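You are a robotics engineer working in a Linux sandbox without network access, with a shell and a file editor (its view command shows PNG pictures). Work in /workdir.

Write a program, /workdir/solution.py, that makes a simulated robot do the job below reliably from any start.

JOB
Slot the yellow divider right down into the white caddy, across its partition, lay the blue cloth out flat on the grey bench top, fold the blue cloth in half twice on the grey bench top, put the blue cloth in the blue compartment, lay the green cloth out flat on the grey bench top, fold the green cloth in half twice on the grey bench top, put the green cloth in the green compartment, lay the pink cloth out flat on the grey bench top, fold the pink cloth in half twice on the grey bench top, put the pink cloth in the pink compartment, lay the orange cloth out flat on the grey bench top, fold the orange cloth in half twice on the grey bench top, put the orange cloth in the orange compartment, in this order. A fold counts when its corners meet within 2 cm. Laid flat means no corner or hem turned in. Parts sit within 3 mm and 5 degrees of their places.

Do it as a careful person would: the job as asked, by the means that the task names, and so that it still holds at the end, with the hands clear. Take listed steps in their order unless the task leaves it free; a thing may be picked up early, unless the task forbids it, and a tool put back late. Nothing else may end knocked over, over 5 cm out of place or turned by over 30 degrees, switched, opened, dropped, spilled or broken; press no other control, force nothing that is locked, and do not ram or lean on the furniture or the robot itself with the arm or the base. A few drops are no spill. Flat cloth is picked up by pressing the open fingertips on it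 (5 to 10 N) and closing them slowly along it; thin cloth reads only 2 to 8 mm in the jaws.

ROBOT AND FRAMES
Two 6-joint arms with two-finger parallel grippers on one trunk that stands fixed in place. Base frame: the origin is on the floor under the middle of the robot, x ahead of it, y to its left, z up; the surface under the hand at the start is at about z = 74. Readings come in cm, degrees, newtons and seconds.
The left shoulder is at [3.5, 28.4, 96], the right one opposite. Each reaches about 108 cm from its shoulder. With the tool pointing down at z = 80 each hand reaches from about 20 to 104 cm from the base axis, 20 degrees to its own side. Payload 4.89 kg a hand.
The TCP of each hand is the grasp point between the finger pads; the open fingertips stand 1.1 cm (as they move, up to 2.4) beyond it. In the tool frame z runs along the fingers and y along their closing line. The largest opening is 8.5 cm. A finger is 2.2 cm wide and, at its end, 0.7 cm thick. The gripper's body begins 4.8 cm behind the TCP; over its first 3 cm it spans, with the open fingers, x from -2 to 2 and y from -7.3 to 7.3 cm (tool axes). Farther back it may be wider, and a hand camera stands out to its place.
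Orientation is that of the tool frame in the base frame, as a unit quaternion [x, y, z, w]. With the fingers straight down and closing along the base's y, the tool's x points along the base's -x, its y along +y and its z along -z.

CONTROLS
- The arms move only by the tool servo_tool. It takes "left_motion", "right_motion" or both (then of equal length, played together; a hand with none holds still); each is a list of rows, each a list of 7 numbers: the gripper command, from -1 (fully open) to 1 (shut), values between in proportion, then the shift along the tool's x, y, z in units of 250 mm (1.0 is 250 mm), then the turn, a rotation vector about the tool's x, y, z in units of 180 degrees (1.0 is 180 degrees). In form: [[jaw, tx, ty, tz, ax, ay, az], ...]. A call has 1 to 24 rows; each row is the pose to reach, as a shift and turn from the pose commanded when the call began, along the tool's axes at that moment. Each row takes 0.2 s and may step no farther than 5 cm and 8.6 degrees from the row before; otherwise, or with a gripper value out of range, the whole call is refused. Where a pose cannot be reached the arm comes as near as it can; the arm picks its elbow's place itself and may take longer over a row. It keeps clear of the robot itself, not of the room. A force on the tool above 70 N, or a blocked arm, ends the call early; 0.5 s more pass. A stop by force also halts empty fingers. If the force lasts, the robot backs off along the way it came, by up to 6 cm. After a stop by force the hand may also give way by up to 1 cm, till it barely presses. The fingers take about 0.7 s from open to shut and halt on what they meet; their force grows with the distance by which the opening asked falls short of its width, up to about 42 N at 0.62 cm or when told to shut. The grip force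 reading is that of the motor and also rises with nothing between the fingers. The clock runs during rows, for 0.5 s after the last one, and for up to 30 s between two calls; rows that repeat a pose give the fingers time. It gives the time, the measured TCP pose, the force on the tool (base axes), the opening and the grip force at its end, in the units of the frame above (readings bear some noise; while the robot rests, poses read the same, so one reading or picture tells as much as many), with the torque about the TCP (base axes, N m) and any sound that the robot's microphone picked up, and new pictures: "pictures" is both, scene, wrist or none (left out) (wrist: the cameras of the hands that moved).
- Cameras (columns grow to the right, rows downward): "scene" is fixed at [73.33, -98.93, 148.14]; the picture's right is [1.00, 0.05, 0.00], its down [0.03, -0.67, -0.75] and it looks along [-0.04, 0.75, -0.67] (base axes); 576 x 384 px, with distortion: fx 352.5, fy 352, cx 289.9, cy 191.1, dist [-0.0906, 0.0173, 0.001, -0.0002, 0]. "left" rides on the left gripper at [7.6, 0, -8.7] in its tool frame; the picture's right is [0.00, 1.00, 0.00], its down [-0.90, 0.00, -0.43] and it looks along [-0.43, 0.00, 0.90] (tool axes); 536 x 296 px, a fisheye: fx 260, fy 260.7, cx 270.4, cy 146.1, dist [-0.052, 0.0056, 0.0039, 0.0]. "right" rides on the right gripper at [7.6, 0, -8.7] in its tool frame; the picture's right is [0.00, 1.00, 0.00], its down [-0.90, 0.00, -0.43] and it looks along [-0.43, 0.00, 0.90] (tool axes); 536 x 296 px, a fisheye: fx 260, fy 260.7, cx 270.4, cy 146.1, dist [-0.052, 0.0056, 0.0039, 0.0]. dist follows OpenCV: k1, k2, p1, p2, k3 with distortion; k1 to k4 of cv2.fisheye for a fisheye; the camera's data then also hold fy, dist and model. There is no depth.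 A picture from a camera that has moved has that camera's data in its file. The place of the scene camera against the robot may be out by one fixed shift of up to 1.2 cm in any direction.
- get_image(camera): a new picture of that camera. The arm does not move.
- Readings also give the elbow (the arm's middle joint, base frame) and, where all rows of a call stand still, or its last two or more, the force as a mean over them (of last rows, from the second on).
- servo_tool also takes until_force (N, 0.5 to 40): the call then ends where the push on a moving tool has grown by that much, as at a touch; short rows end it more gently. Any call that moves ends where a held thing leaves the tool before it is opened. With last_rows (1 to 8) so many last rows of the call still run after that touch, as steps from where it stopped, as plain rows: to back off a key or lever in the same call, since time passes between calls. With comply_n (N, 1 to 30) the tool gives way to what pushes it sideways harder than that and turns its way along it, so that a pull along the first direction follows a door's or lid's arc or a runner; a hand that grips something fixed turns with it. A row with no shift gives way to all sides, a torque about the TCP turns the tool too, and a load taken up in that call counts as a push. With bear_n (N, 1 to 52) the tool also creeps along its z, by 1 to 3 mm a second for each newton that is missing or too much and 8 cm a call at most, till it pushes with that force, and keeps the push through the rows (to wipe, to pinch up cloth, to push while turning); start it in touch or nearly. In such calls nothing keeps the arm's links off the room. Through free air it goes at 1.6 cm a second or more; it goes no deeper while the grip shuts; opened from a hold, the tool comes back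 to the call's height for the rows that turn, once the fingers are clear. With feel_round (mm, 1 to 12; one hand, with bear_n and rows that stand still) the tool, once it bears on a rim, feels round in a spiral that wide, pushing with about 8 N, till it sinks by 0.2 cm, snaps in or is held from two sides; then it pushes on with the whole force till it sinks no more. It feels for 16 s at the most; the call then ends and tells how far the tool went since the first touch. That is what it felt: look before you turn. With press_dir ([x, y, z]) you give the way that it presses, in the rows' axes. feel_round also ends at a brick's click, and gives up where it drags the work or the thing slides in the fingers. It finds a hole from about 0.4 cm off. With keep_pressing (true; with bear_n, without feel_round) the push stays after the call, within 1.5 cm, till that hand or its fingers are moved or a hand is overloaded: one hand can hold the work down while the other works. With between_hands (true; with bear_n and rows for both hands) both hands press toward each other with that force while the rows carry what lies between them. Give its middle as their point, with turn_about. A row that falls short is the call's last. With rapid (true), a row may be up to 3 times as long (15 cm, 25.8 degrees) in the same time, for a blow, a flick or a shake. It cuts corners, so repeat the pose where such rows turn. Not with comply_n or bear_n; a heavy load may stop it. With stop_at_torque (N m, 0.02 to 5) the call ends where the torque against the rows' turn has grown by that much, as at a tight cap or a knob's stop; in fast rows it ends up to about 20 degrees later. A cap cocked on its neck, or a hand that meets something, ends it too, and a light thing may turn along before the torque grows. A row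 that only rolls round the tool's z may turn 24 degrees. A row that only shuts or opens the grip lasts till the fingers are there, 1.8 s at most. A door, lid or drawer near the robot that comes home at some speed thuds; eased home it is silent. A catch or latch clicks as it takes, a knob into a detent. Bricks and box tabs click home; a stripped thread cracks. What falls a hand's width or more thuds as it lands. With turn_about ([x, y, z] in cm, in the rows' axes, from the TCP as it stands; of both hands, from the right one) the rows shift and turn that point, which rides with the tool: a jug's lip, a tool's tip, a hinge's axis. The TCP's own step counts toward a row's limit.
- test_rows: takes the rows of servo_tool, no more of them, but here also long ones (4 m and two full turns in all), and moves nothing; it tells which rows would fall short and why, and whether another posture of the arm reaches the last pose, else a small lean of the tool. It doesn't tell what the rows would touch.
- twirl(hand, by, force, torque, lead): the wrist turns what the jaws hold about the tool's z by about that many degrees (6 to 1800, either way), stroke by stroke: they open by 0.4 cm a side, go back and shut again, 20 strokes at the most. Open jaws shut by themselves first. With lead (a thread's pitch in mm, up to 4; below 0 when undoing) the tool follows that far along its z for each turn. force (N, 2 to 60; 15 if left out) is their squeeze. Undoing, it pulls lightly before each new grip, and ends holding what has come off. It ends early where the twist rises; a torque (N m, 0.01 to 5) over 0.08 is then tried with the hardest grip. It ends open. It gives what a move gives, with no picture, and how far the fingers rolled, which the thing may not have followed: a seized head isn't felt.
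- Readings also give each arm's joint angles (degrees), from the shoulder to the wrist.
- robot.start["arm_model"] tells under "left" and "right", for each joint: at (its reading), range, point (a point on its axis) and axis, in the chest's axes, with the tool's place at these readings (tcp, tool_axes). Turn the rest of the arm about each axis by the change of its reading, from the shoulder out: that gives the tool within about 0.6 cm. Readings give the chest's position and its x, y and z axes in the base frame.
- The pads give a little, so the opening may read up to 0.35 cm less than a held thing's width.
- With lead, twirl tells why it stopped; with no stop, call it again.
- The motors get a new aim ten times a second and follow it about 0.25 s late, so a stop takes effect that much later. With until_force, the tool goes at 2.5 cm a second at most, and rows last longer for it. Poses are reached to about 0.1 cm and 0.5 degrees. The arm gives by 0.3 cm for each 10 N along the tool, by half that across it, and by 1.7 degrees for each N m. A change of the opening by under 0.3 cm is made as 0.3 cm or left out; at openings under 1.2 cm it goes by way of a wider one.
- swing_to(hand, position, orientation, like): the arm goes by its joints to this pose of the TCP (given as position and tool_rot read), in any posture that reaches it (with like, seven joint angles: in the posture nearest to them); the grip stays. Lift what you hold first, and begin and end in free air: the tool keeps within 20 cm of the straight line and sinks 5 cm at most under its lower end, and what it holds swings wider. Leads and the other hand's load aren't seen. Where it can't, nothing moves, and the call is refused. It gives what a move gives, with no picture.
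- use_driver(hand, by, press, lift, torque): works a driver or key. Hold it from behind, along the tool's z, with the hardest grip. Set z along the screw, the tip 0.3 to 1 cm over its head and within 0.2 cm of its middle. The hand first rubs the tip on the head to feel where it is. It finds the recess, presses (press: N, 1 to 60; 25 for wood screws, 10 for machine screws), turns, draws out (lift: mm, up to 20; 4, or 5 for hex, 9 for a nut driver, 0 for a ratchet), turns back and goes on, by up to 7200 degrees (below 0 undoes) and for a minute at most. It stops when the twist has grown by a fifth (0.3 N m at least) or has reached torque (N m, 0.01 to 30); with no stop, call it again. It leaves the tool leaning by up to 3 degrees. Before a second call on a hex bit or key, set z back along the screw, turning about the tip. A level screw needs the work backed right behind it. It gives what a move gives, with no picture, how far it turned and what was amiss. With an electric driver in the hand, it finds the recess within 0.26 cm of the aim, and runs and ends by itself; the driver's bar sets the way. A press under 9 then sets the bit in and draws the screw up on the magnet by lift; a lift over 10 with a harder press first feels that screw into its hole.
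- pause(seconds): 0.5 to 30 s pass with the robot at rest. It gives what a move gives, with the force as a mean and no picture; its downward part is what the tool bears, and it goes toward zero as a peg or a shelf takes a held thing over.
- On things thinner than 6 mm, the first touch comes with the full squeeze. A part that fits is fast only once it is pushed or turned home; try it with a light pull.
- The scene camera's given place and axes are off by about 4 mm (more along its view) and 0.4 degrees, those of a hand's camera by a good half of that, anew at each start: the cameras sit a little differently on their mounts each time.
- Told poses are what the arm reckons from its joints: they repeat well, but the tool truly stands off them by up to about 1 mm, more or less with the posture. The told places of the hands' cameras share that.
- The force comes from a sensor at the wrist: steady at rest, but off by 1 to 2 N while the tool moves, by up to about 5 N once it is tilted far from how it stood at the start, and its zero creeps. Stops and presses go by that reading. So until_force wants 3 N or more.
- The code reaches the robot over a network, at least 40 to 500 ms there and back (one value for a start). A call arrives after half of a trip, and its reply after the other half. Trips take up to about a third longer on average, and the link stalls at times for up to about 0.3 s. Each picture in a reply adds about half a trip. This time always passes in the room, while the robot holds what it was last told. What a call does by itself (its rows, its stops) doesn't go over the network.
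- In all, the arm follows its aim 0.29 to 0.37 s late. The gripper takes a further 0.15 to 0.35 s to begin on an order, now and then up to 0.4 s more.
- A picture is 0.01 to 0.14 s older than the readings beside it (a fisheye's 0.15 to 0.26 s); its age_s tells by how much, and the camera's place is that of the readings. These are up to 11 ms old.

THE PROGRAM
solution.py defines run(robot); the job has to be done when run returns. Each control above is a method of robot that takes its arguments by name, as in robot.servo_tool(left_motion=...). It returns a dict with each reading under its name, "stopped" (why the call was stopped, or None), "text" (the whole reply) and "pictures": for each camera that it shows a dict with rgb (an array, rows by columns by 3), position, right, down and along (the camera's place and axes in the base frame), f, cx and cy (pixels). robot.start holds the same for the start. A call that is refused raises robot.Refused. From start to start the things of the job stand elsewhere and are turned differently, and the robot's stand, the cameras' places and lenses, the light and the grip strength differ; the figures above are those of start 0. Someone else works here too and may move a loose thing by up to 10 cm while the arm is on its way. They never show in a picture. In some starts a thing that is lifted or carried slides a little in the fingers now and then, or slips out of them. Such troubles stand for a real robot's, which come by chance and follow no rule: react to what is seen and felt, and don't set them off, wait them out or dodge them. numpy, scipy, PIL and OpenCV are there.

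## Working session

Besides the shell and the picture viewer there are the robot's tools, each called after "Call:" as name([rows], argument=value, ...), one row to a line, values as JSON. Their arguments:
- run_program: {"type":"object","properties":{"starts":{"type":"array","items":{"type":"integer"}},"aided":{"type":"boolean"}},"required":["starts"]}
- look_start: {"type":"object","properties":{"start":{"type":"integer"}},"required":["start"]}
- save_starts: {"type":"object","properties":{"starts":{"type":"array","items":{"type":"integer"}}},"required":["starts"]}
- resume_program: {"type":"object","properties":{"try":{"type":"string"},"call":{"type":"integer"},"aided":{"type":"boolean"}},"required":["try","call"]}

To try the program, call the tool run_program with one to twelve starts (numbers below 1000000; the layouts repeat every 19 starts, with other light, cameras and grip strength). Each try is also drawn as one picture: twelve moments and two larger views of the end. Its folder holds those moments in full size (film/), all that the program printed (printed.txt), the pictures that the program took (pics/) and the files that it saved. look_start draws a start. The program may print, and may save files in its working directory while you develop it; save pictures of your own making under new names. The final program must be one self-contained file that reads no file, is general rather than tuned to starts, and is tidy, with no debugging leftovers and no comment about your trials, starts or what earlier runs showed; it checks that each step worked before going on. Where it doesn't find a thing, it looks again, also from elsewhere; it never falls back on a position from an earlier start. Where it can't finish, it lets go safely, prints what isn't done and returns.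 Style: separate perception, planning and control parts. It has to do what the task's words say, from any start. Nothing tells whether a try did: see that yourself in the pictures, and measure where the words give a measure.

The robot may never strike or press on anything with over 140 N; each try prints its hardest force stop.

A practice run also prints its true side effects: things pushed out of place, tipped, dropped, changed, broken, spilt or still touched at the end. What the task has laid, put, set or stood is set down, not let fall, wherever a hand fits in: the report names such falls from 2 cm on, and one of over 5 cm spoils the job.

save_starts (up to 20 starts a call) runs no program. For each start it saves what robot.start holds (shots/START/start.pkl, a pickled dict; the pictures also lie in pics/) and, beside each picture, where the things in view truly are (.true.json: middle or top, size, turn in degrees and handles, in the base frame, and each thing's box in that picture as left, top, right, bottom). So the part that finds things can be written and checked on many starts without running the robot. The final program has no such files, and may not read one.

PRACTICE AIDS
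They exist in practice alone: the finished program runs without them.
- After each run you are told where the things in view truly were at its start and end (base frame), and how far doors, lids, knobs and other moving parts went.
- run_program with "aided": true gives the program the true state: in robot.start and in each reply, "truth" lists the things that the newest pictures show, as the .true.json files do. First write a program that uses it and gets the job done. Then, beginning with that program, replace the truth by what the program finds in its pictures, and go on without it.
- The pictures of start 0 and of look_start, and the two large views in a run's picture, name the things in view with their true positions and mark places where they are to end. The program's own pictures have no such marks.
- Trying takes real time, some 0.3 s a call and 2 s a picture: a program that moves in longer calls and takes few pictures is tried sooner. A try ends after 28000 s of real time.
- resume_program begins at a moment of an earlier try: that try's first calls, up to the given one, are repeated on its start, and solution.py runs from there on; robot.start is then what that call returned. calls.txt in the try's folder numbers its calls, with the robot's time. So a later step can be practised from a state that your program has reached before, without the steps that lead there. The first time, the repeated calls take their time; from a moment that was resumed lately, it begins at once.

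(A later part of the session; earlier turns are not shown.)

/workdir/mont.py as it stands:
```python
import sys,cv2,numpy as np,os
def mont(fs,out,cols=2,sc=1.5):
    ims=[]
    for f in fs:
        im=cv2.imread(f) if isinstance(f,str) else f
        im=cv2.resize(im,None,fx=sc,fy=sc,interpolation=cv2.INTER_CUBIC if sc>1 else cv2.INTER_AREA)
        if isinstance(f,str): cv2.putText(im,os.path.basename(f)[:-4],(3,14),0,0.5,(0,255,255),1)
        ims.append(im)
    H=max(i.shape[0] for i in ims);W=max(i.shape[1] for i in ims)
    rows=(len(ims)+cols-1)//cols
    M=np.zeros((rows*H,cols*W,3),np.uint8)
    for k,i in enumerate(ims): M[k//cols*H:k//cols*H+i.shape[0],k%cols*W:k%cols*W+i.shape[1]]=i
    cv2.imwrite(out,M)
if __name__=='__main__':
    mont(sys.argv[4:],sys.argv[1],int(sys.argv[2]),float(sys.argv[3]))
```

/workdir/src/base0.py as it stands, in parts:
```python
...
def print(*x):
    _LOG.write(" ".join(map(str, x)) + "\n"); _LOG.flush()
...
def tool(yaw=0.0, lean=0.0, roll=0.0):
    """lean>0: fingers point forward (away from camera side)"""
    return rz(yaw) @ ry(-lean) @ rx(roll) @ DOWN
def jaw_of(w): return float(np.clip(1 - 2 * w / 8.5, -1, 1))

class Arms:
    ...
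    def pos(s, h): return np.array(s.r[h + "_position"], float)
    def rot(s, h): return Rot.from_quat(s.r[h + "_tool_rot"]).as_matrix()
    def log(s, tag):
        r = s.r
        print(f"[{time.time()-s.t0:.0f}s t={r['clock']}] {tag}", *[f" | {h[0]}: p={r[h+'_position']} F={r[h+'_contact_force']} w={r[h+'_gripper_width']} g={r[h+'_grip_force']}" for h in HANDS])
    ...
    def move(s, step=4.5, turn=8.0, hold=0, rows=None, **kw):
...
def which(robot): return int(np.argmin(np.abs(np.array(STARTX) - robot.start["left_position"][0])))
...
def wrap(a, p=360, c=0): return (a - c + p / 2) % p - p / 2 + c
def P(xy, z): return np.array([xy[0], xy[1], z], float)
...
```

View /workdir/v/a.png

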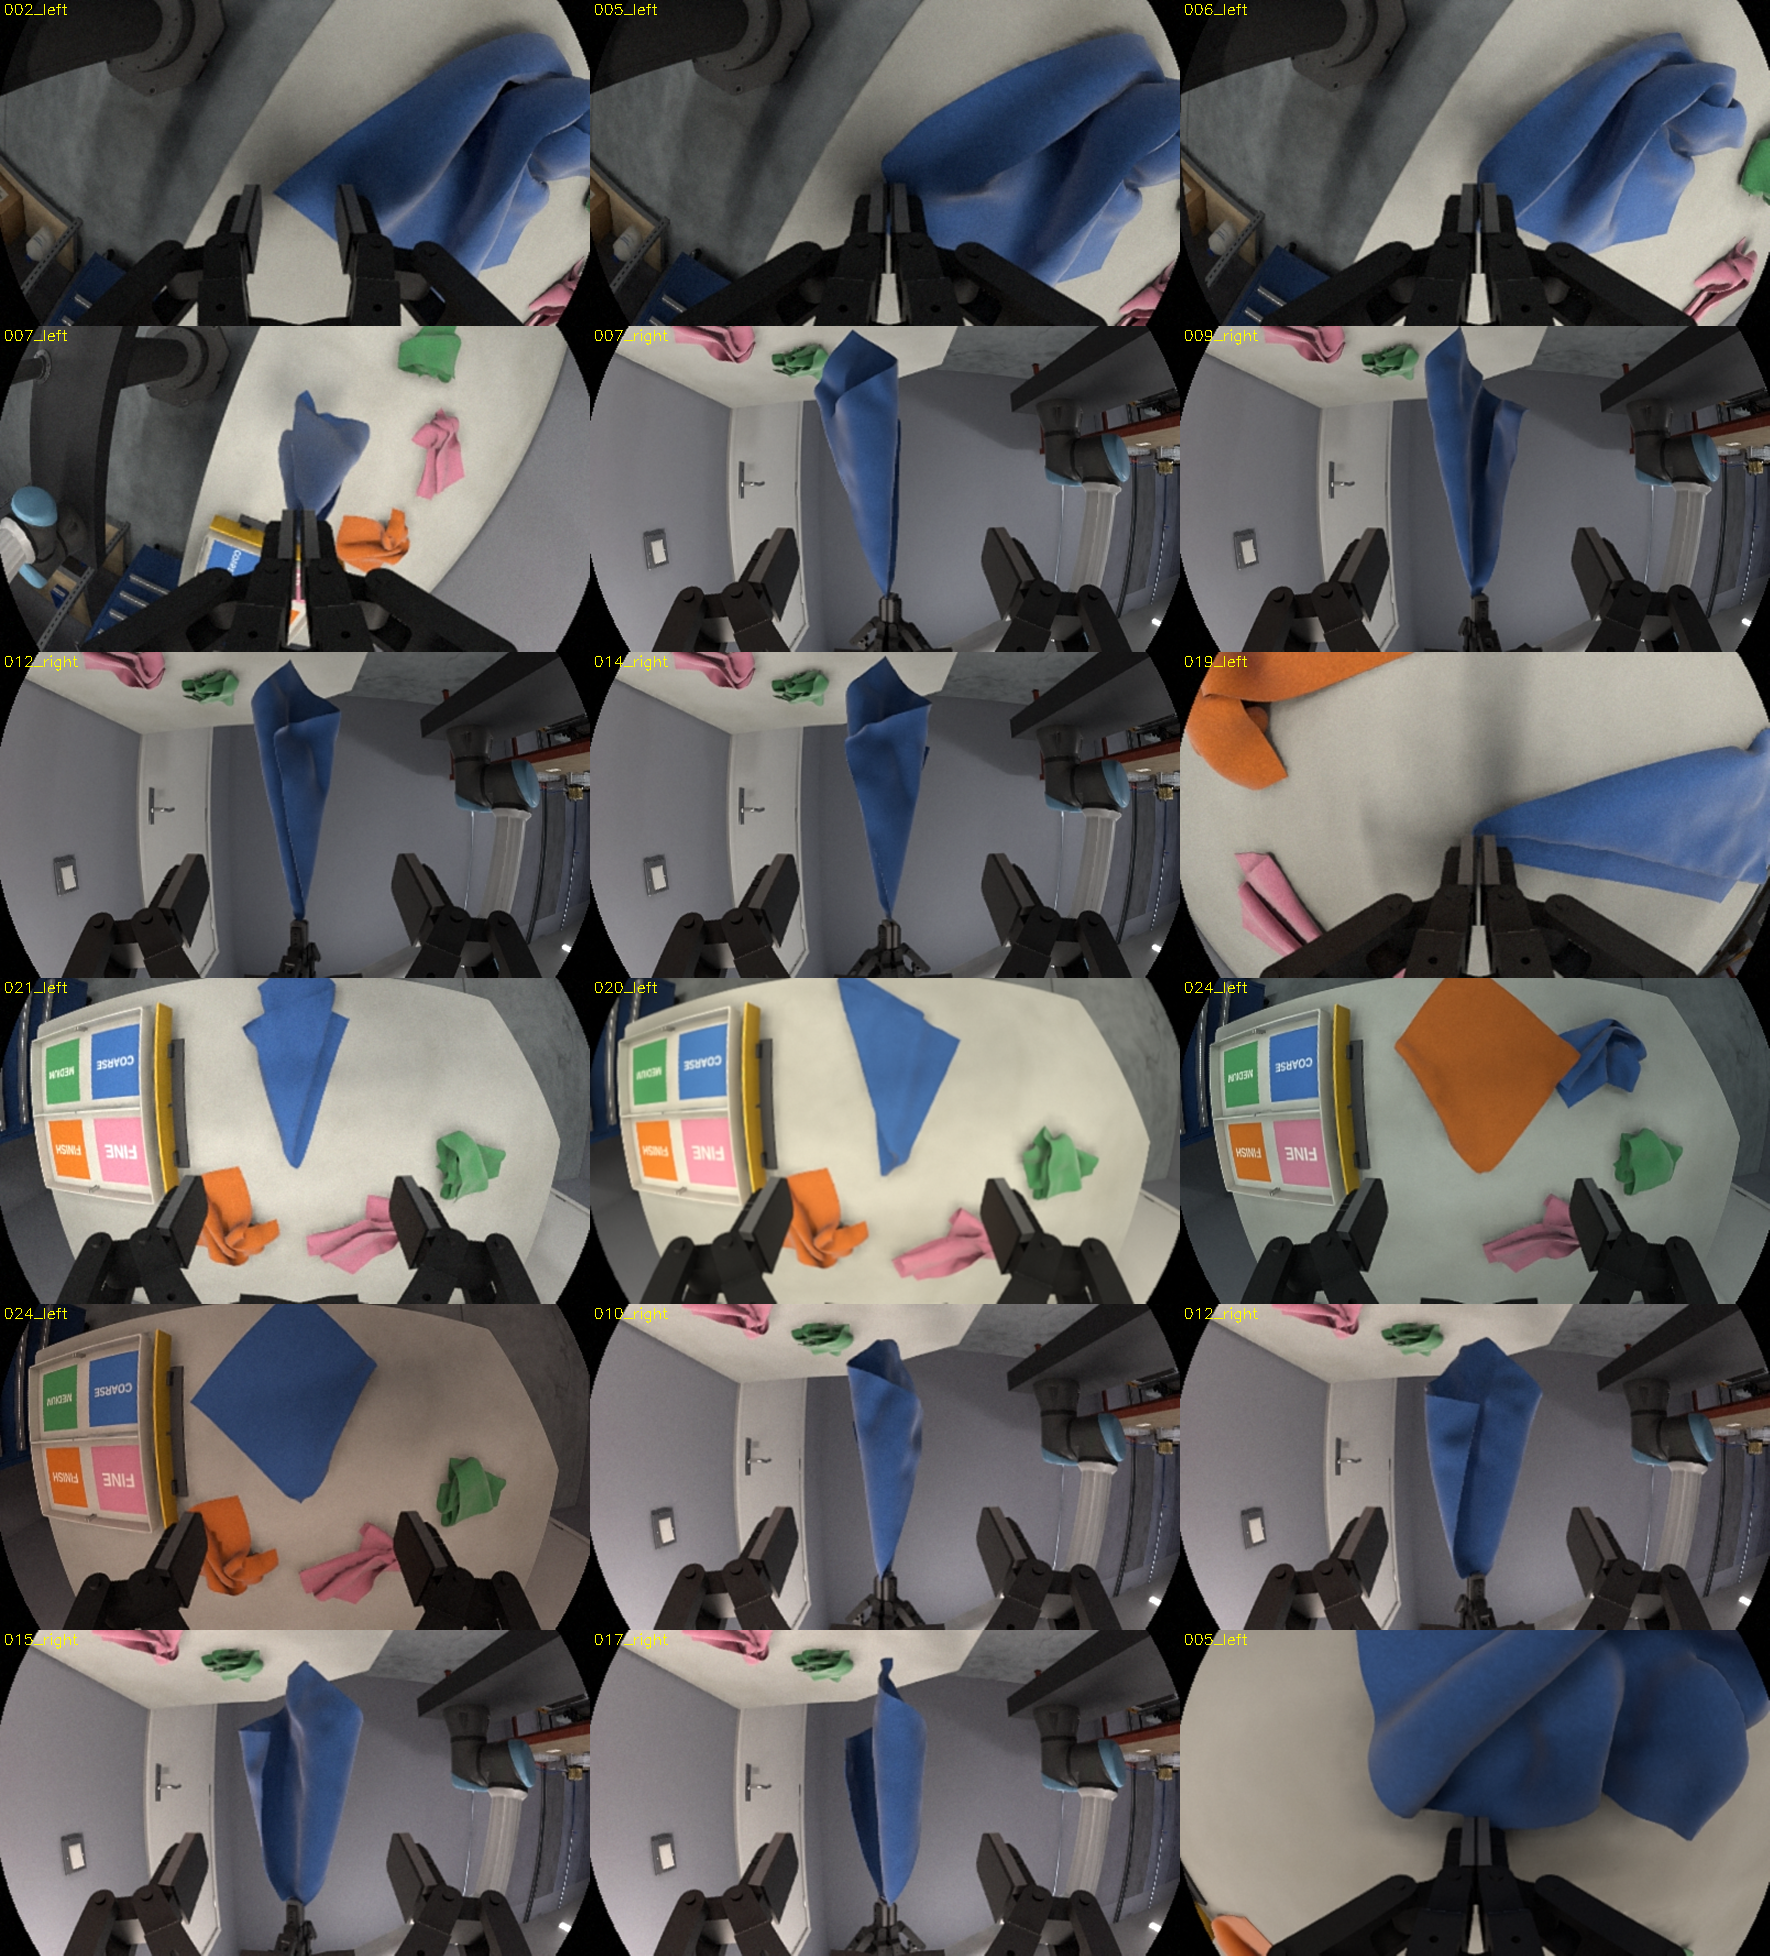

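```bash
cd /workdir
cat > col.py <<'EOF'
import pickle,json,cv2,numpy as np
for s in range(19):
  d=pickle.load(open(f'shots/{s}/start.pkl','rb'))
  for c in ('scene','left','right'):
    im=d['pictures'][c]['rgb'].astype(np.float32)
    T={t['name']:t for t in json.load(open(f'shots/{s}/pics/000_{c}.true.json'))['things']}
    v=im.mean(2); sat=(im.max(2)-im.min(2))/(im.max(2)+5)
    m=(sat<0.25); m&=v>np.percentile(v[m],85); g=np.median(im[m],0)
    n=im/g
    hsv=cv2.cvtColor(n,cv2.COLOR_RGB2HSV)
    out=f'{s} {c[0]} {g.astype(int)}'
    for name,h0 in (('blue cloth',218),('green cloth',130),('pink cloth',338),('orange cloth',20),('yellow divider',44)):
        if name not in T: continue
        l,t,r,b=T[name]['box']; q=hsv[max(t,0):b,max(l,0):r].reshape(-1,3)
        dh=(q[:,0]-h0+180)%360-180
        k=(q[:,1]>0.2)&(abs(dh)<(12 if h0 in(20,44) else 25))&(q[:,2]>0.2)
        if k.sum()<20: continue
        out+=f' | {name[0]} h{np.percentile(dh[k]+h0,[5,95]).astype(int)} s{np.round(np.percentile(q[k,1],[10,50]),2)} v{np.median(q[k,2]):.2f}'
    if s%3==0: print(out)
EOF
python3 col.py; python3 - <<'EOF'
import cv2,glob,sys
sys.path.insert(0,'/workdir')
from mont import mont
ims=[]
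for s in (0,1,4,5):
    f=sorted(glob.glob(f'/workdir/runs/004_start{s}/pics/*left.png'))[-1]
    ims.append(cv2.imread(f)[0:200,165:375])
mont(ims,'/workdir/v/a.png',2,3.5)
EOF
```

```text
0 s [158 150 140] | b h[219 224] s[0.35 0.51] v0.77 | g h[126 139] s[0.23 0.34] v0.49 | p h[336 342] s[0.27 0.33] v0.96 | o h[17 22] s[0.47 0.66] v1.02 | y h[37 43] s[0.38 0.79] v0.48
0 l [189 185 173] | b h[217 223] s[0.45 0.6 ] v0.75 | g h[132 140] s[0.29 0.41] v0.65 | p h[335 342] s[0.27 0.34] v0.95 | o h[16 22] s[0.48 0.64] v1.01 | y h[38 44] s[0.42 0.8 ] v0.74
0 r [201 197 185] | b h[219 223] s[0.41 0.55] v0.77 | g h[128 139] s[0.23 0.33] v0.59 | p h[335 343] s[0.26 0.35] v0.85 | o h[16 23] s[0.45 0.65] v0.97 | y h[35 44] s[0.37 0.58] v0.51
3 s [163 158 147] | b h[217 222] s[0.42 0.59] v0.71 | g h[132 139] s[0.32 0.45] v0.60 | p h[337 343] s[0.29 0.38] v0.99 | o h[18 23] s[0.48 0.69] v1.03 | y h[37 44] s[0.34 0.71] v0.75
3 l [175 168 157] | b h[218 222] s[0.5  0.62] v0.75 | g h[133 140] s[0.31 0.43] v0.59 | p h[335 341] s[0.32 0.37] v0.92 | o h[16 23] s[0.5 0.7] v0.95 | y h[37 44] s[0.44 0.81] v0.73
3 r [176 174 164] | b h[217 224] s[0.39 0.51] v0.75 | g h[127 141] s[0.27 0.37] v0.56 | p h[334 342] s[0.26 0.34] v0.91 | o h[18 23] s[0.53 0.71] v0.98 | y h[37 45] s[0.41 0.7 ] v0.49
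6 s [128 127 121] | b h[217 223] s[0.37 0.54] v0.84 | g h[127 145] s[0.24 0.32] v0.61 | p h[334 342] s[0.29 0.36] v1.02 | o h[16 23] s[0.48 0.7 ] v1.02 | y h[39 46] s[0.32 0.79] v0.48
6 l [165 161 153] | b h[218 223] s[0.41 0.57] v0.78 | g h[133 140] s[0.27 0.4 ] v0.70 | p h[336 341] s[0.28 0.34] v0.98 | o h[16 22] s[0.48 0.6 ] v1.02 | y h[38 43] s[0.44 0.81] v0.76
6 r [191 174 159] | b h[219 224] s[0.4  0.55] v0.77 | g h[121 142] s[0.22 0.32] v0.58 | p h[334 344] s[0.28 0.35] v0.88 | o h[15 23] s[0.4  0.64] v0.95 | y h[35 43] s[0.37 0.59] v0.49
9 s [123 120 107] | b h[207 224] s[0.41 0.58] v0.75 | g h[130 143] s[0.27 0.37] v0.66 | p h[335 344] s[0.29 0.38] v0.91 | o h[17 23] s[0.48 0.72] v1.05 | y h[34 44] s[0.34 0.55] v0.56
9 l [156 146 127] | g h[133 141] s[0.33 0.43] v0.64 | p h[335 340] s[0.31 0.38] v0.94 | o h[16 23] s[0.48 0.7 ] v1.00 | y h[37 44] s[0.41 0.84] v0.75
9 r [176 170 155] | b h[217 223] s[0.44 0.55] v0.70 | g h[128 144] s[0.23 0.31] v0.51 | p h[335 343] s[0.27 0.36] v0.89 | o h[17 23] s[0.54 0.72] v0.99 | y h[35 43] s[0.33 0.57] v0.56
12 s [138 133 128] | b h[218 222] s[0.38 0.56] v0.81 | g h[130 138] s[0.26 0.37] v0.59 | p h[338 344] s[0.28 0.38] v0.81 | o h[18 23] s[0.46 0.74] v0.92 | y h[36 43] s[0.28 0.69] v0.49
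12 l [128 129 124] | b h[217 221] s[0.46 0.64] v0.86 | g h[133 143] s[0.3  0.43] v0.62 | p h[334 342] s[0.3  0.38] v0.84 | o h[16 23] s[0.49 0.69] v0.98 | y h[38 44] s[0.49 0.83] v0.76
12 r [183 179 170] | b h[219 223] s[0.42 0.54] v0.79 | g h[132 141] s[0.24 0.34] v0.53 | p h[335 342] s[0.28 0.35] v0.77 | o h[17 22] s[0.54 0.72] v0.87 | y h[36 43] s[0.39 0.63] v0.50
15 s [148 142 131] | b h[219 224] s[0.33 0.52] v0.83 | g h[128 142] s[0.24 0.32] v0.56 | p h[337 343] s[0.26 0.36] v0.95 | o h[17 22] s[0.45 0.67] v1.03 | y h[38 43] s[0.36 0.8 ] v0.49
15 l [167 152 138] | b h[218 223] s[0.42 0.62] v0.86 | g h[133 140] s[0.36 0.45] v0.58 | p h[336 342] s[0.29 0.37] v0.83 | o h[17 22] s[0.48 0.68] v0.98 | y h[36 43] s[0.44 0.81] v0.74
15 r [218 201 183] | b h[218 223] s[0.4  0.51] v0.79 | g h[122 144] s[0.23 0.32] v0.49 | p h[335 345] s[0.26 0.34] v0.86 | o h[17 23] s[0.46 0.68] v1.00 | y h[37 45] s[0.38 0.7 ] v0.48
18 s [147 147 135] | b h[218 221] s[0.38 0.56] v0.84 | g h[128 138] s[0.26 0.37] v0.60 | p h[338 344] s[0.29 0.37] v0.97 | o h[18 23] s[0.48 0.73] v1.03 | y h[38 44] s[0.28 0.7 ] v0.47
18 l [194 192 177] | b h[218 223] s[0.4  0.57] v0.80 | g h[133 138] s[0.3  0.41] v0.61 | p h[336 341] s[0.28 0.36] v0.85 | o h[17 23] s[0.41 0.62] v1.01 | y h[37 44] s[0.39 0.79] v0.79
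18 r [220 216 198] | b h[218 222] s[0.38 0.5 ] v0.84 | g h[125 138] s[0.25 0.37] v0.49 | p h[335 345] s[0.26 0.34] v0.85 | o h[10 22] s[0.23 0.56] v0.89 | y h[39 45] s[0.43 0.71] v0.45
```

View /workdir/v/a.png

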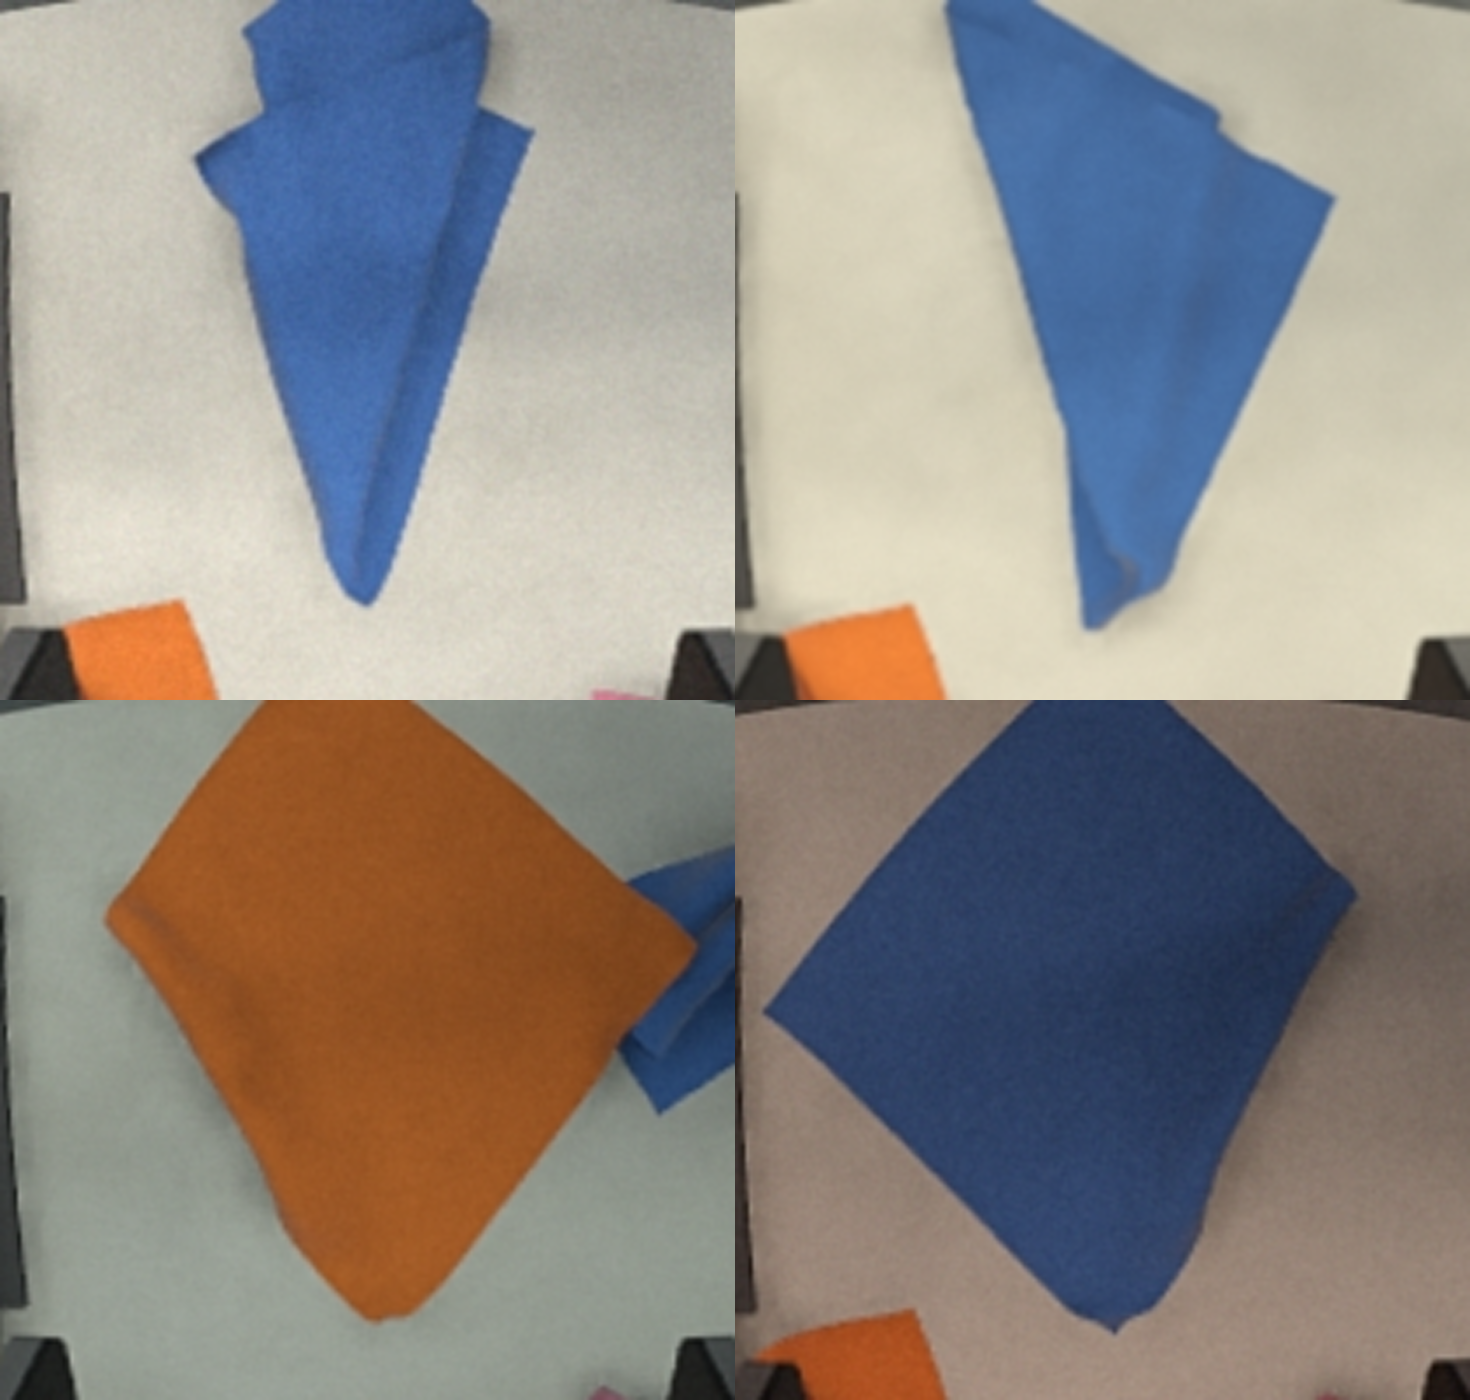

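```bash
cd /workdir; cat > src/e4.py <<'EOF'

def trial(a, h, name, k, b, d, w, off, press, shut):
    print("TRIAL", name, k, "d", d, "w", w, "off", off, "press", press, "shut", shut)
    c = np.array(a.truth[name]["own_corners"])[k, :2]
    yaw = wrap(b + off - 90, 180, -20 if h == "left" else 20)
    u = np.array([np.cos(np.radians(b)), np.sin(np.radians(b))])
    pt = c + d * u
    j = jaw_of(w)
    def rel():
        q = np.array(a.truth[name]["own_corners"])[k]; print("     corner along/side/z", np.round([(q[:2] - c) @ u, (q[:2] - c) @ [-u[1], u[0]], q[2]], 1))
    a.move(**{h: [(P(pt, 86), tool(yaw), j), (P(pt, 77.2),)]}, pictures="wrist"); rel()
    a.move(**{h: (P(pt, 76.3),)}, rows=2); a.log("press")
    a.move(**{h: (None, None, shut)}, rows=6, bear_n=7); a.log("shut")
    a.move(**{h: (P(pt, 82),)}, pictures="wrist"); a.log("lift"); rel()
    if press:
        a.move(**{h: (P(pt - 2 * u, 76.4),)}, rows=4); a.log("down")
        a.move(**{h: (None, None, jaw_of(w + 2))}, rows=6, bear_n=press); a.log("open")
    else:
        a.move(**{h: (P(pt - 2 * u, 77.0),)}, rows=4); a.log("down")
        a.move(**{h: (None, None, jaw_of(w + 2))}, rows=3); a.log("open")
    a.move(**{h: (P(pt, 80),)}, pictures="wrist"); rel()

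def run(robot):
    a = Arms(robot); s = which(robot); print("start", s, time.time())
    V = {0: [(1.3, 3.5, 0, 4, 1), (1.3, 3.5, 0, 0, 0.98)], 2: [(3, 3, 0, 4, 1), (3, 3, 0, 0, 1)], 5: [(0.4, 3.5, 0, 0, 1), (2.2, 2, 0, 4, 1)],
         10: [(3, 3, 45, 4, 1), (4, 4, 0, 4, 1)], 1: [(3, 2, 45, 0, 1), (0.4, 3.5, 0, 4, 1)], 4: [(4, 3, 90, 4, 1), (1.4, 3.5, 45, 4, 1)]}[s]
    trial(a, "left", "blue cloth", 2, 40, *V[0])
    a.move(left=((50, 25, 100),))
    trial(a, "right", "orange cloth", 3, -25, *V[1])
    for rows in ([[1, 0, 1.0, 0, 0, 0, 0], [1, 0, 3.0, 0, 0, 0, 0]], [[1, 0, 0, -.2, 0, 0, .9], [1, 0, 0, -.2, 0, 0, -.9]]):
        r = robot.test_rows(right_motion=rows); print({k: v for k, v in r.items() if k != "truth"})
    p0, R0 = a.pos("right"), a.rot("right")
    r = robot.test_rows(right_motion=[[1, *(R0.T @ (np.array([50, 20, 100]) - p0) / 25), 0, 0, 0]]); print({k: v for k, v in r.items() if k != "truth"})
EOF
cat src/base0.py src/e4.py > solution.py
```

```text
(no output)
```

Call:
run_program(starts=[0,2,5,10,1,4], aided=true)

```text
start 0: the program ran to its end; ended at 35 s after 18 calls; force stops 0; side effects: none; picture: runs/005_start0/film.png
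truly, at the start (base frame, cm): yellow divider middle [64.0, -21.0, 77.2], turned -90.0 degrees; blue cloth middle [54.8, 20.2, 75.8], its own corners [[59.8, 21.9, 74.1], [52.1, 24.3, 74.1], [45.1, 11.2, 74.3], [65.0, 14.9, 74.1]], 36% lying open; grey bench top top [70.0, -12.7, 74.0], turned -90.0 degrees; blue compartment top [55.6, -33.6, 74.4], turned -90.0 degrees; green cloth middle [74.4, 30.7, 75.7], its own corners [[78.0, 31.1, 74.1], [74.8, 24.8, 74.1], [80.7, 28.3, 77.3], [77.4, 41.4, 74.1]], 24% lying open; green compartment top [55.6, -50.4, 74.4], turned -90.0 degrees; pink cloth middle [86.8, 13.5, 75.4], its own corners [[82.6, 21.9, 74.1], [83.2, 12.2, 74.1], [92.4, 2.2, 74.1], [97.4, 11.3, 74.5]], 29% lying open; pink compartment top [72.4, -33.6, 74.4], turned -90.0 degrees; orange cloth middle [86.2, -12.5, 75.5], its own corners [[84.2, -3.5, 74.1], [90.4, -11.4, 74.1], [91.0, -22.7, 74.5], [74.4, -9.6, 74.1]], 38% lying open; orange compartment top [72.4, -50.4, 74.4], turned -90.0 degrees; white cloth caddy middle [64.0, -42.0, 76.0], turned -90.0 degrees; divider stand middle [64.0, -21.0, 75.1], turned -90.0 degrees
truly, at the end (base frame, cm): yellow divider middle [64.0, -21.0, 77.2], turned -90.0 degrees; blue cloth middle [54.3, 19.8, 75.7], its own corners [[59.8, 22.7, 74.1], [51.2, 23.6, 74.1], [44.3, 10.4, 74.5], [65.4, 15.0, 74.1]], 41% lying open; grey bench top top [70.0, -12.7, 74.0], turned -90.0 degrees; blue compartment top [55.6, -33.6, 74.4], turned -90.0 degrees; green cloth middle [74.4, 30.7, 75.7], its own corners [[78.0, 31.1, 74.1], [74.8, 24.8, 74.1], [80.7, 28.3, 77.3], [77.4, 41.4, 74.1]], 24% lying open; green compartment top [55.6, -50.4, 74.4], turned -90.0 degrees; pink cloth middle [86.8, 13.5, 75.4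], its own corners [[82.6, 21.9, 74.1], [83.2, 12.2, 74.1], [92.4, 2.2, 74.1], [97.4, 11.3, 74.5]], 29% lying open; pink compartment top [72.4, -33.6, 74.4], turned -90.0 degrees; orange cloth middle [85.3, -12.2, 75.5], its own corners [[85.2, -1.9, 74.1], [90.2, -11.4, 74.1], [89.6, -23.9, 74.5], [73.0, -8.8, 74.1]], 43% lying open; orange compartment top [72.4, -50.4, 74.4], turned -90.0 degrees; divider stand middle [64.0, -21.0, 75.1], turned -90.0 degrees; white cloth caddy middle [64.0, -42.0, 76.0], turned -90.0 degrees

start 2: the program ran to its end; ended at 29 s after 18 calls; force stops 0; side effects: none; picture: runs/005_start2/film.png
truly, at the start (base frame, cm): yellow divider middle [59.0, -21.0, 77.2], turned -90.0 degrees; blue cloth middle [49.7, 20.2, 75.8], its own corners [[54.8, 21.9, 74.1], [47.1, 24.4, 74.1], [40.1, 11.2, 74.3], [60.0, 14.9, 74.1]], 36% lying open; grey bench top top [65.0, -12.7, 74.0], turned -90.0 degrees; blue compartment top [50.6, -33.6, 74.4], turned -90.0 degrees; green cloth middle [69.5, 30.8, 75.8], its own corners [[71.8, 30.5, 74.1], [69.8, 24.2, 74.3], [74.8, 31.1, 78.0], [73.5, 40.8, 74.1]], 22% lying open; green compartment top [50.6, -50.4, 74.4], turned -90.0 degrees; pink cloth middle [82.7, 11.2, 75.4], its own corners [[78.9, 18.1, 74.1], [79.5, 10.3, 74.1], [89.2, -0.2, 74.1], [80.2, 9.2, 75.0]], 22% lying open; pink compartment top [67.4, -33.6, 74.4], turned -90.0 degrees; orange cloth middle [81.2, -12.5, 75.5], its own corners [[79.2, -3.4, 74.1], [85.4, -11.4, 74.1], [86.0, -22.7, 74.5], [69.4, -9.6, 74.1]], 38% lying open; orange compartment top [67.4, -50.4, 74.4], turned -90.0 degrees; white cloth caddy middle [59.0, -42.0, 76.0], turned -90.0 degrees; divider stand middle [59.0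, -21.0, 75.1], turned -90.0 degrees
truly, at the end (base frame, cm): yellow divider middle [59.0, -21.0, 77.2], turned -90.0 degrees; blue cloth middle [49.6, 20.2, 75.7], its own corners [[54.8, 22.1, 74.1], [46.7, 24.1, 74.1], [39.4, 11.6, 74.3], [60.3, 15.0, 74.1]], 39% lying open; grey bench top top [65.0, -12.7, 74.0], turned -90.0 degrees; green cloth middle [69.5, 30.8, 75.8], its own corners [[71.8, 30.5, 74.1], [69.8, 24.2, 74.3], [74.8, 31.1, 78.0], [73.5, 40.8, 74.1]], 22% lying open; green compartment top [50.6, -50.4, 74.4], turned -90.0 degrees; pink cloth middle [82.7, 11.2, 75.4], its own corners [[78.9, 18.1, 74.1], [79.5, 10.3, 74.1], [89.2, -0.2, 74.1], [80.2, 9.2, 75.0]], 22% lying open; orange cloth middle [80.5, -12.1, 75.5], its own corners [[80.2, -1.9, 74.1], [85.2, -11.3, 74.1], [85.6, -23.0, 74.5], [67.8, -9.1, 74.1]], 41% lying open; divider stand middle [59.0, -21.0, 75.1], turned -90.0 degrees; white cloth caddy middle [59.0, -42.0, 76.0], turned -90.0 degrees

start 5: the program ran to its end; ended at 34 s after 18 calls; force stops 0; side effects: none; picture: runs/005_start5/film.png
truly, at the start (base frame, cm): yellow divider middle [59.0, -21.0, 77.2], turned -90.0 degrees; blue cloth middle [49.8, 20.2, 75.8], its own corners [[54.8, 21.9, 74.1], [47.1, 24.3, 74.1], [40.1, 11.2, 74.3], [60.0, 14.9, 74.1]], 36% lying open; grey bench top top [65.0, -12.7, 74.0], turned -90.0 degrees; blue compartment top [50.6, -33.6, 74.4], turned -90.0 degrees; green cloth middle [68.7, 31.3, 75.6], its own corners [[72.4, 31.1, 74.1], [70.9, 25.6, 75.1], [74.0, 28.1, 77.6], [72.6, 41.5, 74.1]], 23% lying open; green compartment top [50.6, -50.4, 74.4], turned -90.0 degrees; pink cloth middle [82.3, 12.7, 75.6], its own corners [[77.6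, 19.2, 74.1], [76.0, 10.8, 74.1], [89.5, 2.1, 74.1], [92.6, 12.0, 74.4]], 28% lying open; pink compartment top [67.4, -33.6, 74.4], turned -90.0 degrees; orange cloth middle [81.2, -12.5, 75.5], its own corners [[79.2, -3.5, 74.1], [85.4, -11.4, 74.1], [86.0, -22.7, 74.5], [69.4, -9.6, 74.1]], 38% lying open; orange compartment top [67.4, -50.4, 74.4], turned -90.0 degrees; divider stand middle [59.0, -21.0, 75.1], turned -90.0 degrees; white cloth caddy middle [59.0, -42.0, 76.0], turned -90.0 degrees
truly, at the end (base frame, cm): yellow divider middle [59.0, -21.0, 77.2], turned -90.0 degrees; blue cloth middle [48.9, 19.2, 75.6], its own corners [[54.8, 22.9, 74.1], [45.9, 23.1, 74.1], [38.2, 9.5, 75.0], [60.6, 15.0, 74.1]], 44% lying open; grey bench top top [65.0, -12.7, 74.0], turned -90.0 degrees; blue compartment top [50.6, -33.6, 74.4], turned -90.0 degrees; green cloth middle [68.7, 31.3, 75.6], its own corners [[72.4, 31.1, 74.1], [70.9, 25.6, 75.1], [74.0, 28.1, 77.6], [72.6, 41.5, 74.1]], 23% lying open; green compartment top [50.6, -50.4, 74.4], turned -90.0 degrees; pink cloth middle [82.3, 12.7, 75.6], its own corners [[77.6, 19.2, 74.1], [76.0, 10.8, 74.1], [89.5, 2.1, 74.1], [92.6, 12.0, 74.4]], 28% lying open; pink compartment top [67.4, -33.6, 74.4], turned -90.0 degrees; orange cloth middle [79.8, -12.1, 75.4], its own corners [[81.3, -1.1, 74.1], [84.9, -11.4, 74.1], [83.3, -24.6, 74.5], [66.0, -8.2, 74.1]], 45% lying open; orange compartment top [67.4, -50.4, 74.4], turned -90.0 degrees; divider stand middle [59.0, -21.0, 75.1], turned -90.0 degrees; white cloth caddy middle [59.0, -42.0, 76.0], turned -90.0 degrees

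start 10: the program ran to its end; ended at 37 s after 18 calls; force stops 0; side effects: none; picture: runs/005_start10/film.png
truly, at the start (base frame, cm): yellow divider middle [64.0, -21.0, 77.2], turned -90.0 degrees; blue cloth middle [54.8, 20.2, 75.8], its own corners [[59.8, 21.9, 74.1], [52.1, 24.3, 74.1], [45.1, 11.2, 74.3], [65.0, 14.9, 74.1]], 36% lying open; grey bench top top [70.0, -12.7, 74.0], turned -90.0 degrees; blue compartment top [55.6, -33.6, 74.4], turned -90.0 degrees; green cloth middle [80.4, 28.5, 75.5], its own corners [[83.7, 26.8, 74.1], [77.7, 21.7, 74.1], [86.9, 29.8, 74.4], [88.0, 37.0, 74.1]], 26% lying open; green compartment top [55.6, -50.4, 74.4], turned -90.0 degrees; pink cloth middle [84.5, 9.3, 75.8], its own corners [[80.9, 16.1, 74.1], [80.7, 7.9, 74.1], [92.4, -1.5, 74.1], [79.7, 10.7, 77.8]], 26% lying open; pink compartment top [72.4, -33.6, 74.4], turned -90.0 degrees; orange cloth middle [86.2, -12.5, 75.5], its own corners [[84.2, -3.5, 74.1], [90.4, -11.4, 74.1], [91.0, -22.7, 74.5], [74.4, -9.6, 74.1]], 38% lying open; orange compartment top [72.4, -50.4, 74.4], turned -90.0 degrees; white cloth caddy middle [64.0, -42.0, 76.0], turned -90.0 degrees; divider stand middle [64.0, -21.0, 75.1], turned -90.0 degrees
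truly, at the end (base frame, cm): yellow divider middle [64.0, -21.0, 77.2], turned -90.0 degrees; blue cloth middle [53.7, 19.3, 75.6], its own corners [[59.8, 23.5, 74.1], [50.5, 22.9, 74.1], [42.2, 10.2, 74.2], [65.6, 14.9, 74.1]], 45% lying open; grey bench top top [70.0, -12.7, 74.0], turned -90.0 degrees; green cloth middle [80.4, 28.5, 75.5], its own corners [[83.7, 26.8, 74.1], [77.7, 21.7, 74.1], [86.9, 29.8, 74.4], [88.0, 37.0, 74.1]], 26% lying open; pink cloth middle [84.5, 9.3, 75.8], its own corners [[80.9, 16.1, 74.1], [80.7, 7.9, 74.1], [92.4, -1.5, 74.1], [79.7, 10.7, 77.8]], 26% lying open; orange cloth middle [85.4, -12.5, 75.5], its own corners [[84.9, -2.3, 74.1], [90.2, -11.6, 74.1], [89.9, -23.7, 74.5], [72.8, -8.8, 74.1]], 42% lying open; orange compartment top [72.4, -50.4, 74.4], turned -90.0 degrees; divider stand middle [64.0, -21.0, 75.1], turned -90.0 degrees; white cloth caddy middle [64.0, -42.0, 76.0], turned -90.0 degrees

start 1: the program ran to its end; ended at 32 s after 18 calls; force stops 0; side effects: none; picture: runs/005_start1/film.png
truly, at the start (base frame, cm): yellow divider middle [64.0, -16.0, 77.2], turned -90.0 degrees; blue cloth middle [54.7, 25.2, 75.8], its own corners [[59.8, 26.9, 74.1], [52.1, 29.4, 74.1], [45.1, 16.2, 74.3], [65.0, 19.9, 74.1]], 36% lying open; grey bench top top [70.0, -7.7, 74.0], turned -90.0 degrees; blue compartment top [55.6, -28.6, 74.4], turned -90.0 degrees; green cloth middle [74.1, 36.4, 75.7], its own corners [[77.2, 35.9, 74.1], [71.4, 27.7, 76.2], [79.7, 33.1, 78.0], [76.8, 47.7, 74.1]], 25% lying open; green compartment top [55.6, -45.4, 74.4], turned -90.0 degrees; pink cloth middle [90.0, 17.8, 75.4], its own corners [[85.2, 23.8, 74.1], [84.4, 16.1, 74.1],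 [97.6, 8.2, 74.1], [98.3, 11.3, 74.2]], 26% lying open; pink compartment top [72.4, -28.6, 74.4], turned -90.0 degrees; orange cloth middle [86.2, -7.5, 75.5], its own corners [[84.2, 1.6, 74.1], [90.4, -6.4, 74.1], [91.0, -17.7, 74.5], [74.4, -4.6, 74.1]], 38% lying open; orange compartment top [72.4, -45.4, 74.4], turned -90.0 degrees; white cloth caddy middle [64.0, -37.0, 76.0], turned -90.0 degrees; divider stand middle [64.0, -16.0, 75.1], turned -90.0 degrees
truly, at the end (base frame, cm): yellow divider middle [64.0, -16.0, 77.2], turned -90.0 degrees; blue cloth middle [54.3, 24.8, 75.7], its own corners [[59.8, 27.4, 74.1], [51.5, 28.9, 74.1], [43.3, 16.7, 74.1], [65.4, 20.0, 74.1]], 39% lying open; grey bench top top [70.0, -7.7, 74.0], turned -90.0 degrees; blue compartment top [55.6, -28.6, 74.4], turned -90.0 degrees; green cloth middle [74.1, 36.4, 75.7], its own corners [[77.2, 35.9, 74.1], [71.4, 27.7, 76.2], [79.7, 33.1, 78.0], [76.8, 47.7, 74.1]], 25% lying open; pink cloth middle [90.0, 17.8, 75.4], its own corners [[85.2, 23.8, 74.1], [84.4, 16.1, 74.1], [97.6, 8.2, 74.1], [98.3, 11.3, 74.2]], 26% lying open; orange cloth middle [85.4, -7.2, 75.5], its own corners [[85.4, 3.4, 74.1], [90.1, -6.3, 74.1], [89.3, -19.1, 74.5], [73.5, -4.4, 74.1]], 42% lying open; divider stand middle [64.0, -16.0, 75.1], turned -90.0 degrees; white cloth caddy middle [64.0, -37.0, 76.0], turned -90.0 degrees

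start 4: the program ran to its end; ended at 43 s after 18 calls; force stops 0; side effects: none; picture: runs/005_start4/film.png
truly, at the start (base frame, cm): yellow divider middle [54.0, -21.0, 77.2], turned -90.0 degrees; blue cloth middle [44.8, 20.2, 75.8], its own corners [[49.8, 21.9, 74.1], [42.1, 24.3, 74.1], [35.1, 11.2, 74.3], [55.0, 14.9, 74.1]], 36% lying open; grey bench top top [60.0, -12.7, 74.0], turned -90.0 degrees; blue compartment top [45.6, -33.6, 74.4], turned -90.0 degrees; green cloth middle [64.0, 30.6, 75.8], its own corners [[67.1, 31.2, 74.1], [64.9, 24.2, 74.1], [69.5, 27.4, 77.5], [69.0, 39.3, 74.1]], 23% lying open; green compartment top [45.6, -50.4, 74.4], turned -90.0 degrees; pink cloth middle [78.2, 12.8, 75.4], its own corners [[73.9, 19.4, 74.1], [71.7, 11.4, 74.1], [84.6, 2.1, 74.1], [87.1, 7.4, 74.5]], 29% lying open; pink compartment top [62.4, -33.6, 74.4], turned -90.0 degrees; orange cloth middle [76.2, -12.5, 75.5], its own corners [[74.2, -3.5, 74.1], [80.4, -11.4, 74.1], [81.0, -22.7, 74.5], [64.4, -9.6, 74.1]], 38% lying open; orange compartment top [62.4, -50.4, 74.4], turned -90.0 degrees; divider stand middle [54.0, -21.0, 75.1], turned -90.0 degrees; white cloth caddy middle [54.0, -42.0, 76.0], turned -90.0 degrees
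truly, at the end (base frame, cm): yellow divider middle [54.0, -21.0, 77.2], turned -90.0 degrees; blue cloth middle [44.0, 19.4, 75.7], its own corners [[49.8, 22.8, 74.1], [40.7, 23.1, 74.1], [33.4, 9.6, 74.1], [55.5, 14.9, 74.1]], 43% lying open; grey bench top top [60.0, -12.7, 74.0], turned -90.0 degrees; blue compartment top [45.6, -33.6, 74.4], turned -90.0 degrees; green cloth middle [64.0, 30.6, 75.8], its own corners [[67.1, 31.2, 74.1], [64.9, 24.2, 74.1], [69.5, 27.4, 77.5], [69.0, 39.3, 74.1]], 23% lying open; pink cloth middle [78.2, 12.8, 75.4], its own corners [[73.9, 19.4, 74.1], [71.7, 11.4, 74.1], [84.6, 2.1, 74.1], [87.1, 7.4, 74.5]], 29% lying open; orange cloth middle [75.6, -12.2, 75.5], its own corners [[75.3, -1.8, 74.1], [80.2, -11.4, 74.1], [80.8, -23.1, 74.5], [63.1, -8.4, 74.1]], 41% lying open; orange compartment top [62.4, -50.4, 74.4], turned -90.0 degrees; divider stand middle [54.0, -21.0, 75.1], turned -90.0 degrees; white cloth caddy middle [54.0, -42.0, 76.0], turned -90.0 degrees
```

```bash
cd /workdir; for s in 0 2 5 10 1 4; do echo $s; grep -E "TRIAL|corner|lift|>>" runs/005_start$s/log.txt | sed -E 's/p=\[[^]]*\] F=\[[^]]*\]//g'; done; tail -3 runs/005_start0/log.txt; python3 - <<'EOF'
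import cv2,glob,sys
sys.path.insert(0,'/workdir')
from mont import mont
ims=[]
for s in (0,2,5,10,1,4):
  for h in ('left','right'):
    for f in sorted(glob.glob(f'/workdir/runs/005_start{s}/pics/*{h}.png'))[1:]:
        ims.append(cv2.imread(f)[40:270,130:410])
mont(ims,'/workdir/v/a.png',6,1.1)
EOF
```

```text
0
TRIAL blue cloth 2 d 1.3 w 3.5 off 0 press 4 shut 1
     corner along/side/z [ 0.   0.  74.3]
[22s t=9.0] lift  | l:  w=0.12 g=41.3  | r:  w=8.52 g=0.1
     corner along/side/z [ 1.2 -0.4 79.5]
     corner along/side/z [-1.1 -0.1 74.5]
TRIAL orange cloth 3 d 1.3 w 3.5 off 0 press 0 shut 0.98
     corner along/side/z [ 0.   0.  74.1]
[62s t=28.1] lift  | l:  w=5.48 g=0.0  | r:  w=0.2 g=41.8
     corner along/side/z [ 1.2  0.1 79.3]
     corner along/side/z [-1.6  0.1 74.1]
2
TRIAL blue cloth 2 d 3 w 3 off 0 press 4 shut 1
     corner along/side/z [-0.1 -0.1 74.4]
[16s t=8.0] lift  | l:  w=0.0 g=19.6  | r:  w=8.5 g=0.0
     corner along/side/z [-0.3  0.3 74.3]
     corner along/side/z [-0.3  0.8 74.3]
TRIAL orange cloth 3 d 3 w 3 off 0 press 0 shut 1
     corner along/side/z [ 0.   0.  74.1]
[48s t=24.2] lift  | l:  w=5.03 g=0.0  | r:  w=0.23 g=26.6
     corner along/side/z [ 2.1 -0.  77.8]
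     corner along/side/z [-1.7 -0.2 74.1]
5
TRIAL blue cloth 2 d 0.4 w 3.5 off 0 press 0 shut 1
     corner along/side/z [ 0.   0.  74.3]
[22s t=9.0] lift  | l:  w=0.17 g=24.1  | r:  w=8.5 g=0.1
     corner along/side/z [ 0.4 -0.3 79.5]
     corner along/side/z [-2.5 -0.1 75. ]
TRIAL orange cloth 3 d 2.2 w 2 off 0 press 4 shut 1
     corner along/side/z [ 0.   0.  74.1]
[66s t=26.5] lift  | l:  w=5.56 g=0.0  | r:  w=0.1 g=26.7
     corner along/side/z [ 0.6 -0.2 78.1]
     corner along/side/z [-3.7 -0.2 74.1]
10
TRIAL blue cloth 2 d 3 w 3 off 45 press 4 shut 1
     corner along/side/z [ 0.   0.  74.3]
[27s t=13.6] lift  | l:  w=0.25 g=43.5  | r:  w=8.53 g=0.0
     corner along/side/z [ 1.   1.1 78.2]
     corner along/side/z [-2.9  1.1 74.2]
TRIAL orange cloth 3 d 4 w 4 off 0 press 4 shut 1
     corner along/side/z [ 0.   0.  74.1]
[58s t=30.1] lift  | l:  w=5.05 g=0.0  | r:  w=0.2 g=42.1
     corner along/side/z [ 2.2  0.2 77.6]
     corner along/side/z [-1.8  0.  74.1]
1
TRIAL blue cloth 2 d 3 w 2 off 45 press 0 shut 1
     corner along/side/z [ 0.   0.  74.3]
[27s t=12.6] lift  | l:  w=0.03 g=39.0  | r:  w=8.53 g=0.0
     corner along/side/z [ 1.3  1.6 78.7]
     corner along/side/z [-1.1  1.5 74.1]
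TRIAL orange cloth 3 d 0.4 w 3.5 off 0 press 4 shut 1
     corner along/side/z [ 0.   0.  74.1]
[53s t=26.6] lift  | l:  w=4.03 g=0.1  | r:  w=0.17 g=38.8
     corner along/side/z [ 0.2 -0.  79.2]
     corner along/side/z [-0.9 -0.2 74.1]
4
TRIAL blue cloth 2 d 4 w 3 off 90 press 4 shut 1
     corner along/side/z [-0.2 -0.1 74.3]
[34s t=13.6] lift  | l:  w=0.28 g=5.6  | r:  w=8.52 g=0.0
     corner along/side/z [-0.   0.6 80.1]
     corner along/side/z [-2.3 -0.1 74.1]
TRIAL orange cloth 3 d 1.4 w 3.5 off 45 press 4 shut 1
     corner along/side/z [ 0.   0.  74.1]
[76s t=35.8] lift  | l:  w=5.04 g=0.0  | r:  w=0.28 g=4.1
     corner along/side/z [ 0.9  0.5 79.2]
     corner along/side/z [-1.7  0.5 74.1]
{'stopped': None, 'text': "right hand would fall short: row 2 (row 2: the arm would meet the robot's body; short by 14.1 cm and 0.0 degrees; no clear posture reaches the last pose from here)", 'right hand would fall short': "row 2 (row 2: the arm would meet the robot's body; short by 14.1 cm and 0.0 degrees; no clear posture reaches the last pose from here)", 'pictures': {}}
{'stopped': None, 'text': 'right hand would fall short: row 2 (row 2: joint 6 at its end (1 is at the shoulder); short by 0.1 cm and 37.0 degrees; another posture of the arm reaches the last pose)', 'right hand would fall short': 'row 2 (row 2: joint 6 at its end (1 is at the shoulder); short by 0.1 cm and 37.0 degrees; another posture of the arm reaches the last pose)', 'pictures': {}}
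{'stopped': None, 'text': 'right hand would fall short: row 1 (row 1: the arm would meet the other arm; short by 4.0 cm and 0.0 degrees; no clear posture reaches the last pose from here; it does with the tool turned by [6.0, 14.0, 0.0] degrees about the base axes)', 'right hand would fall short': 'row 1 (row 1: the arm would meet the other arm; short by 4.0 cm and 0.0 degrees; no clear posture reaches the last pose from here; it does with the tool turned by [6.0, 14.0, 0.0] degrees about the base axes)', 'pictures': {}}
```

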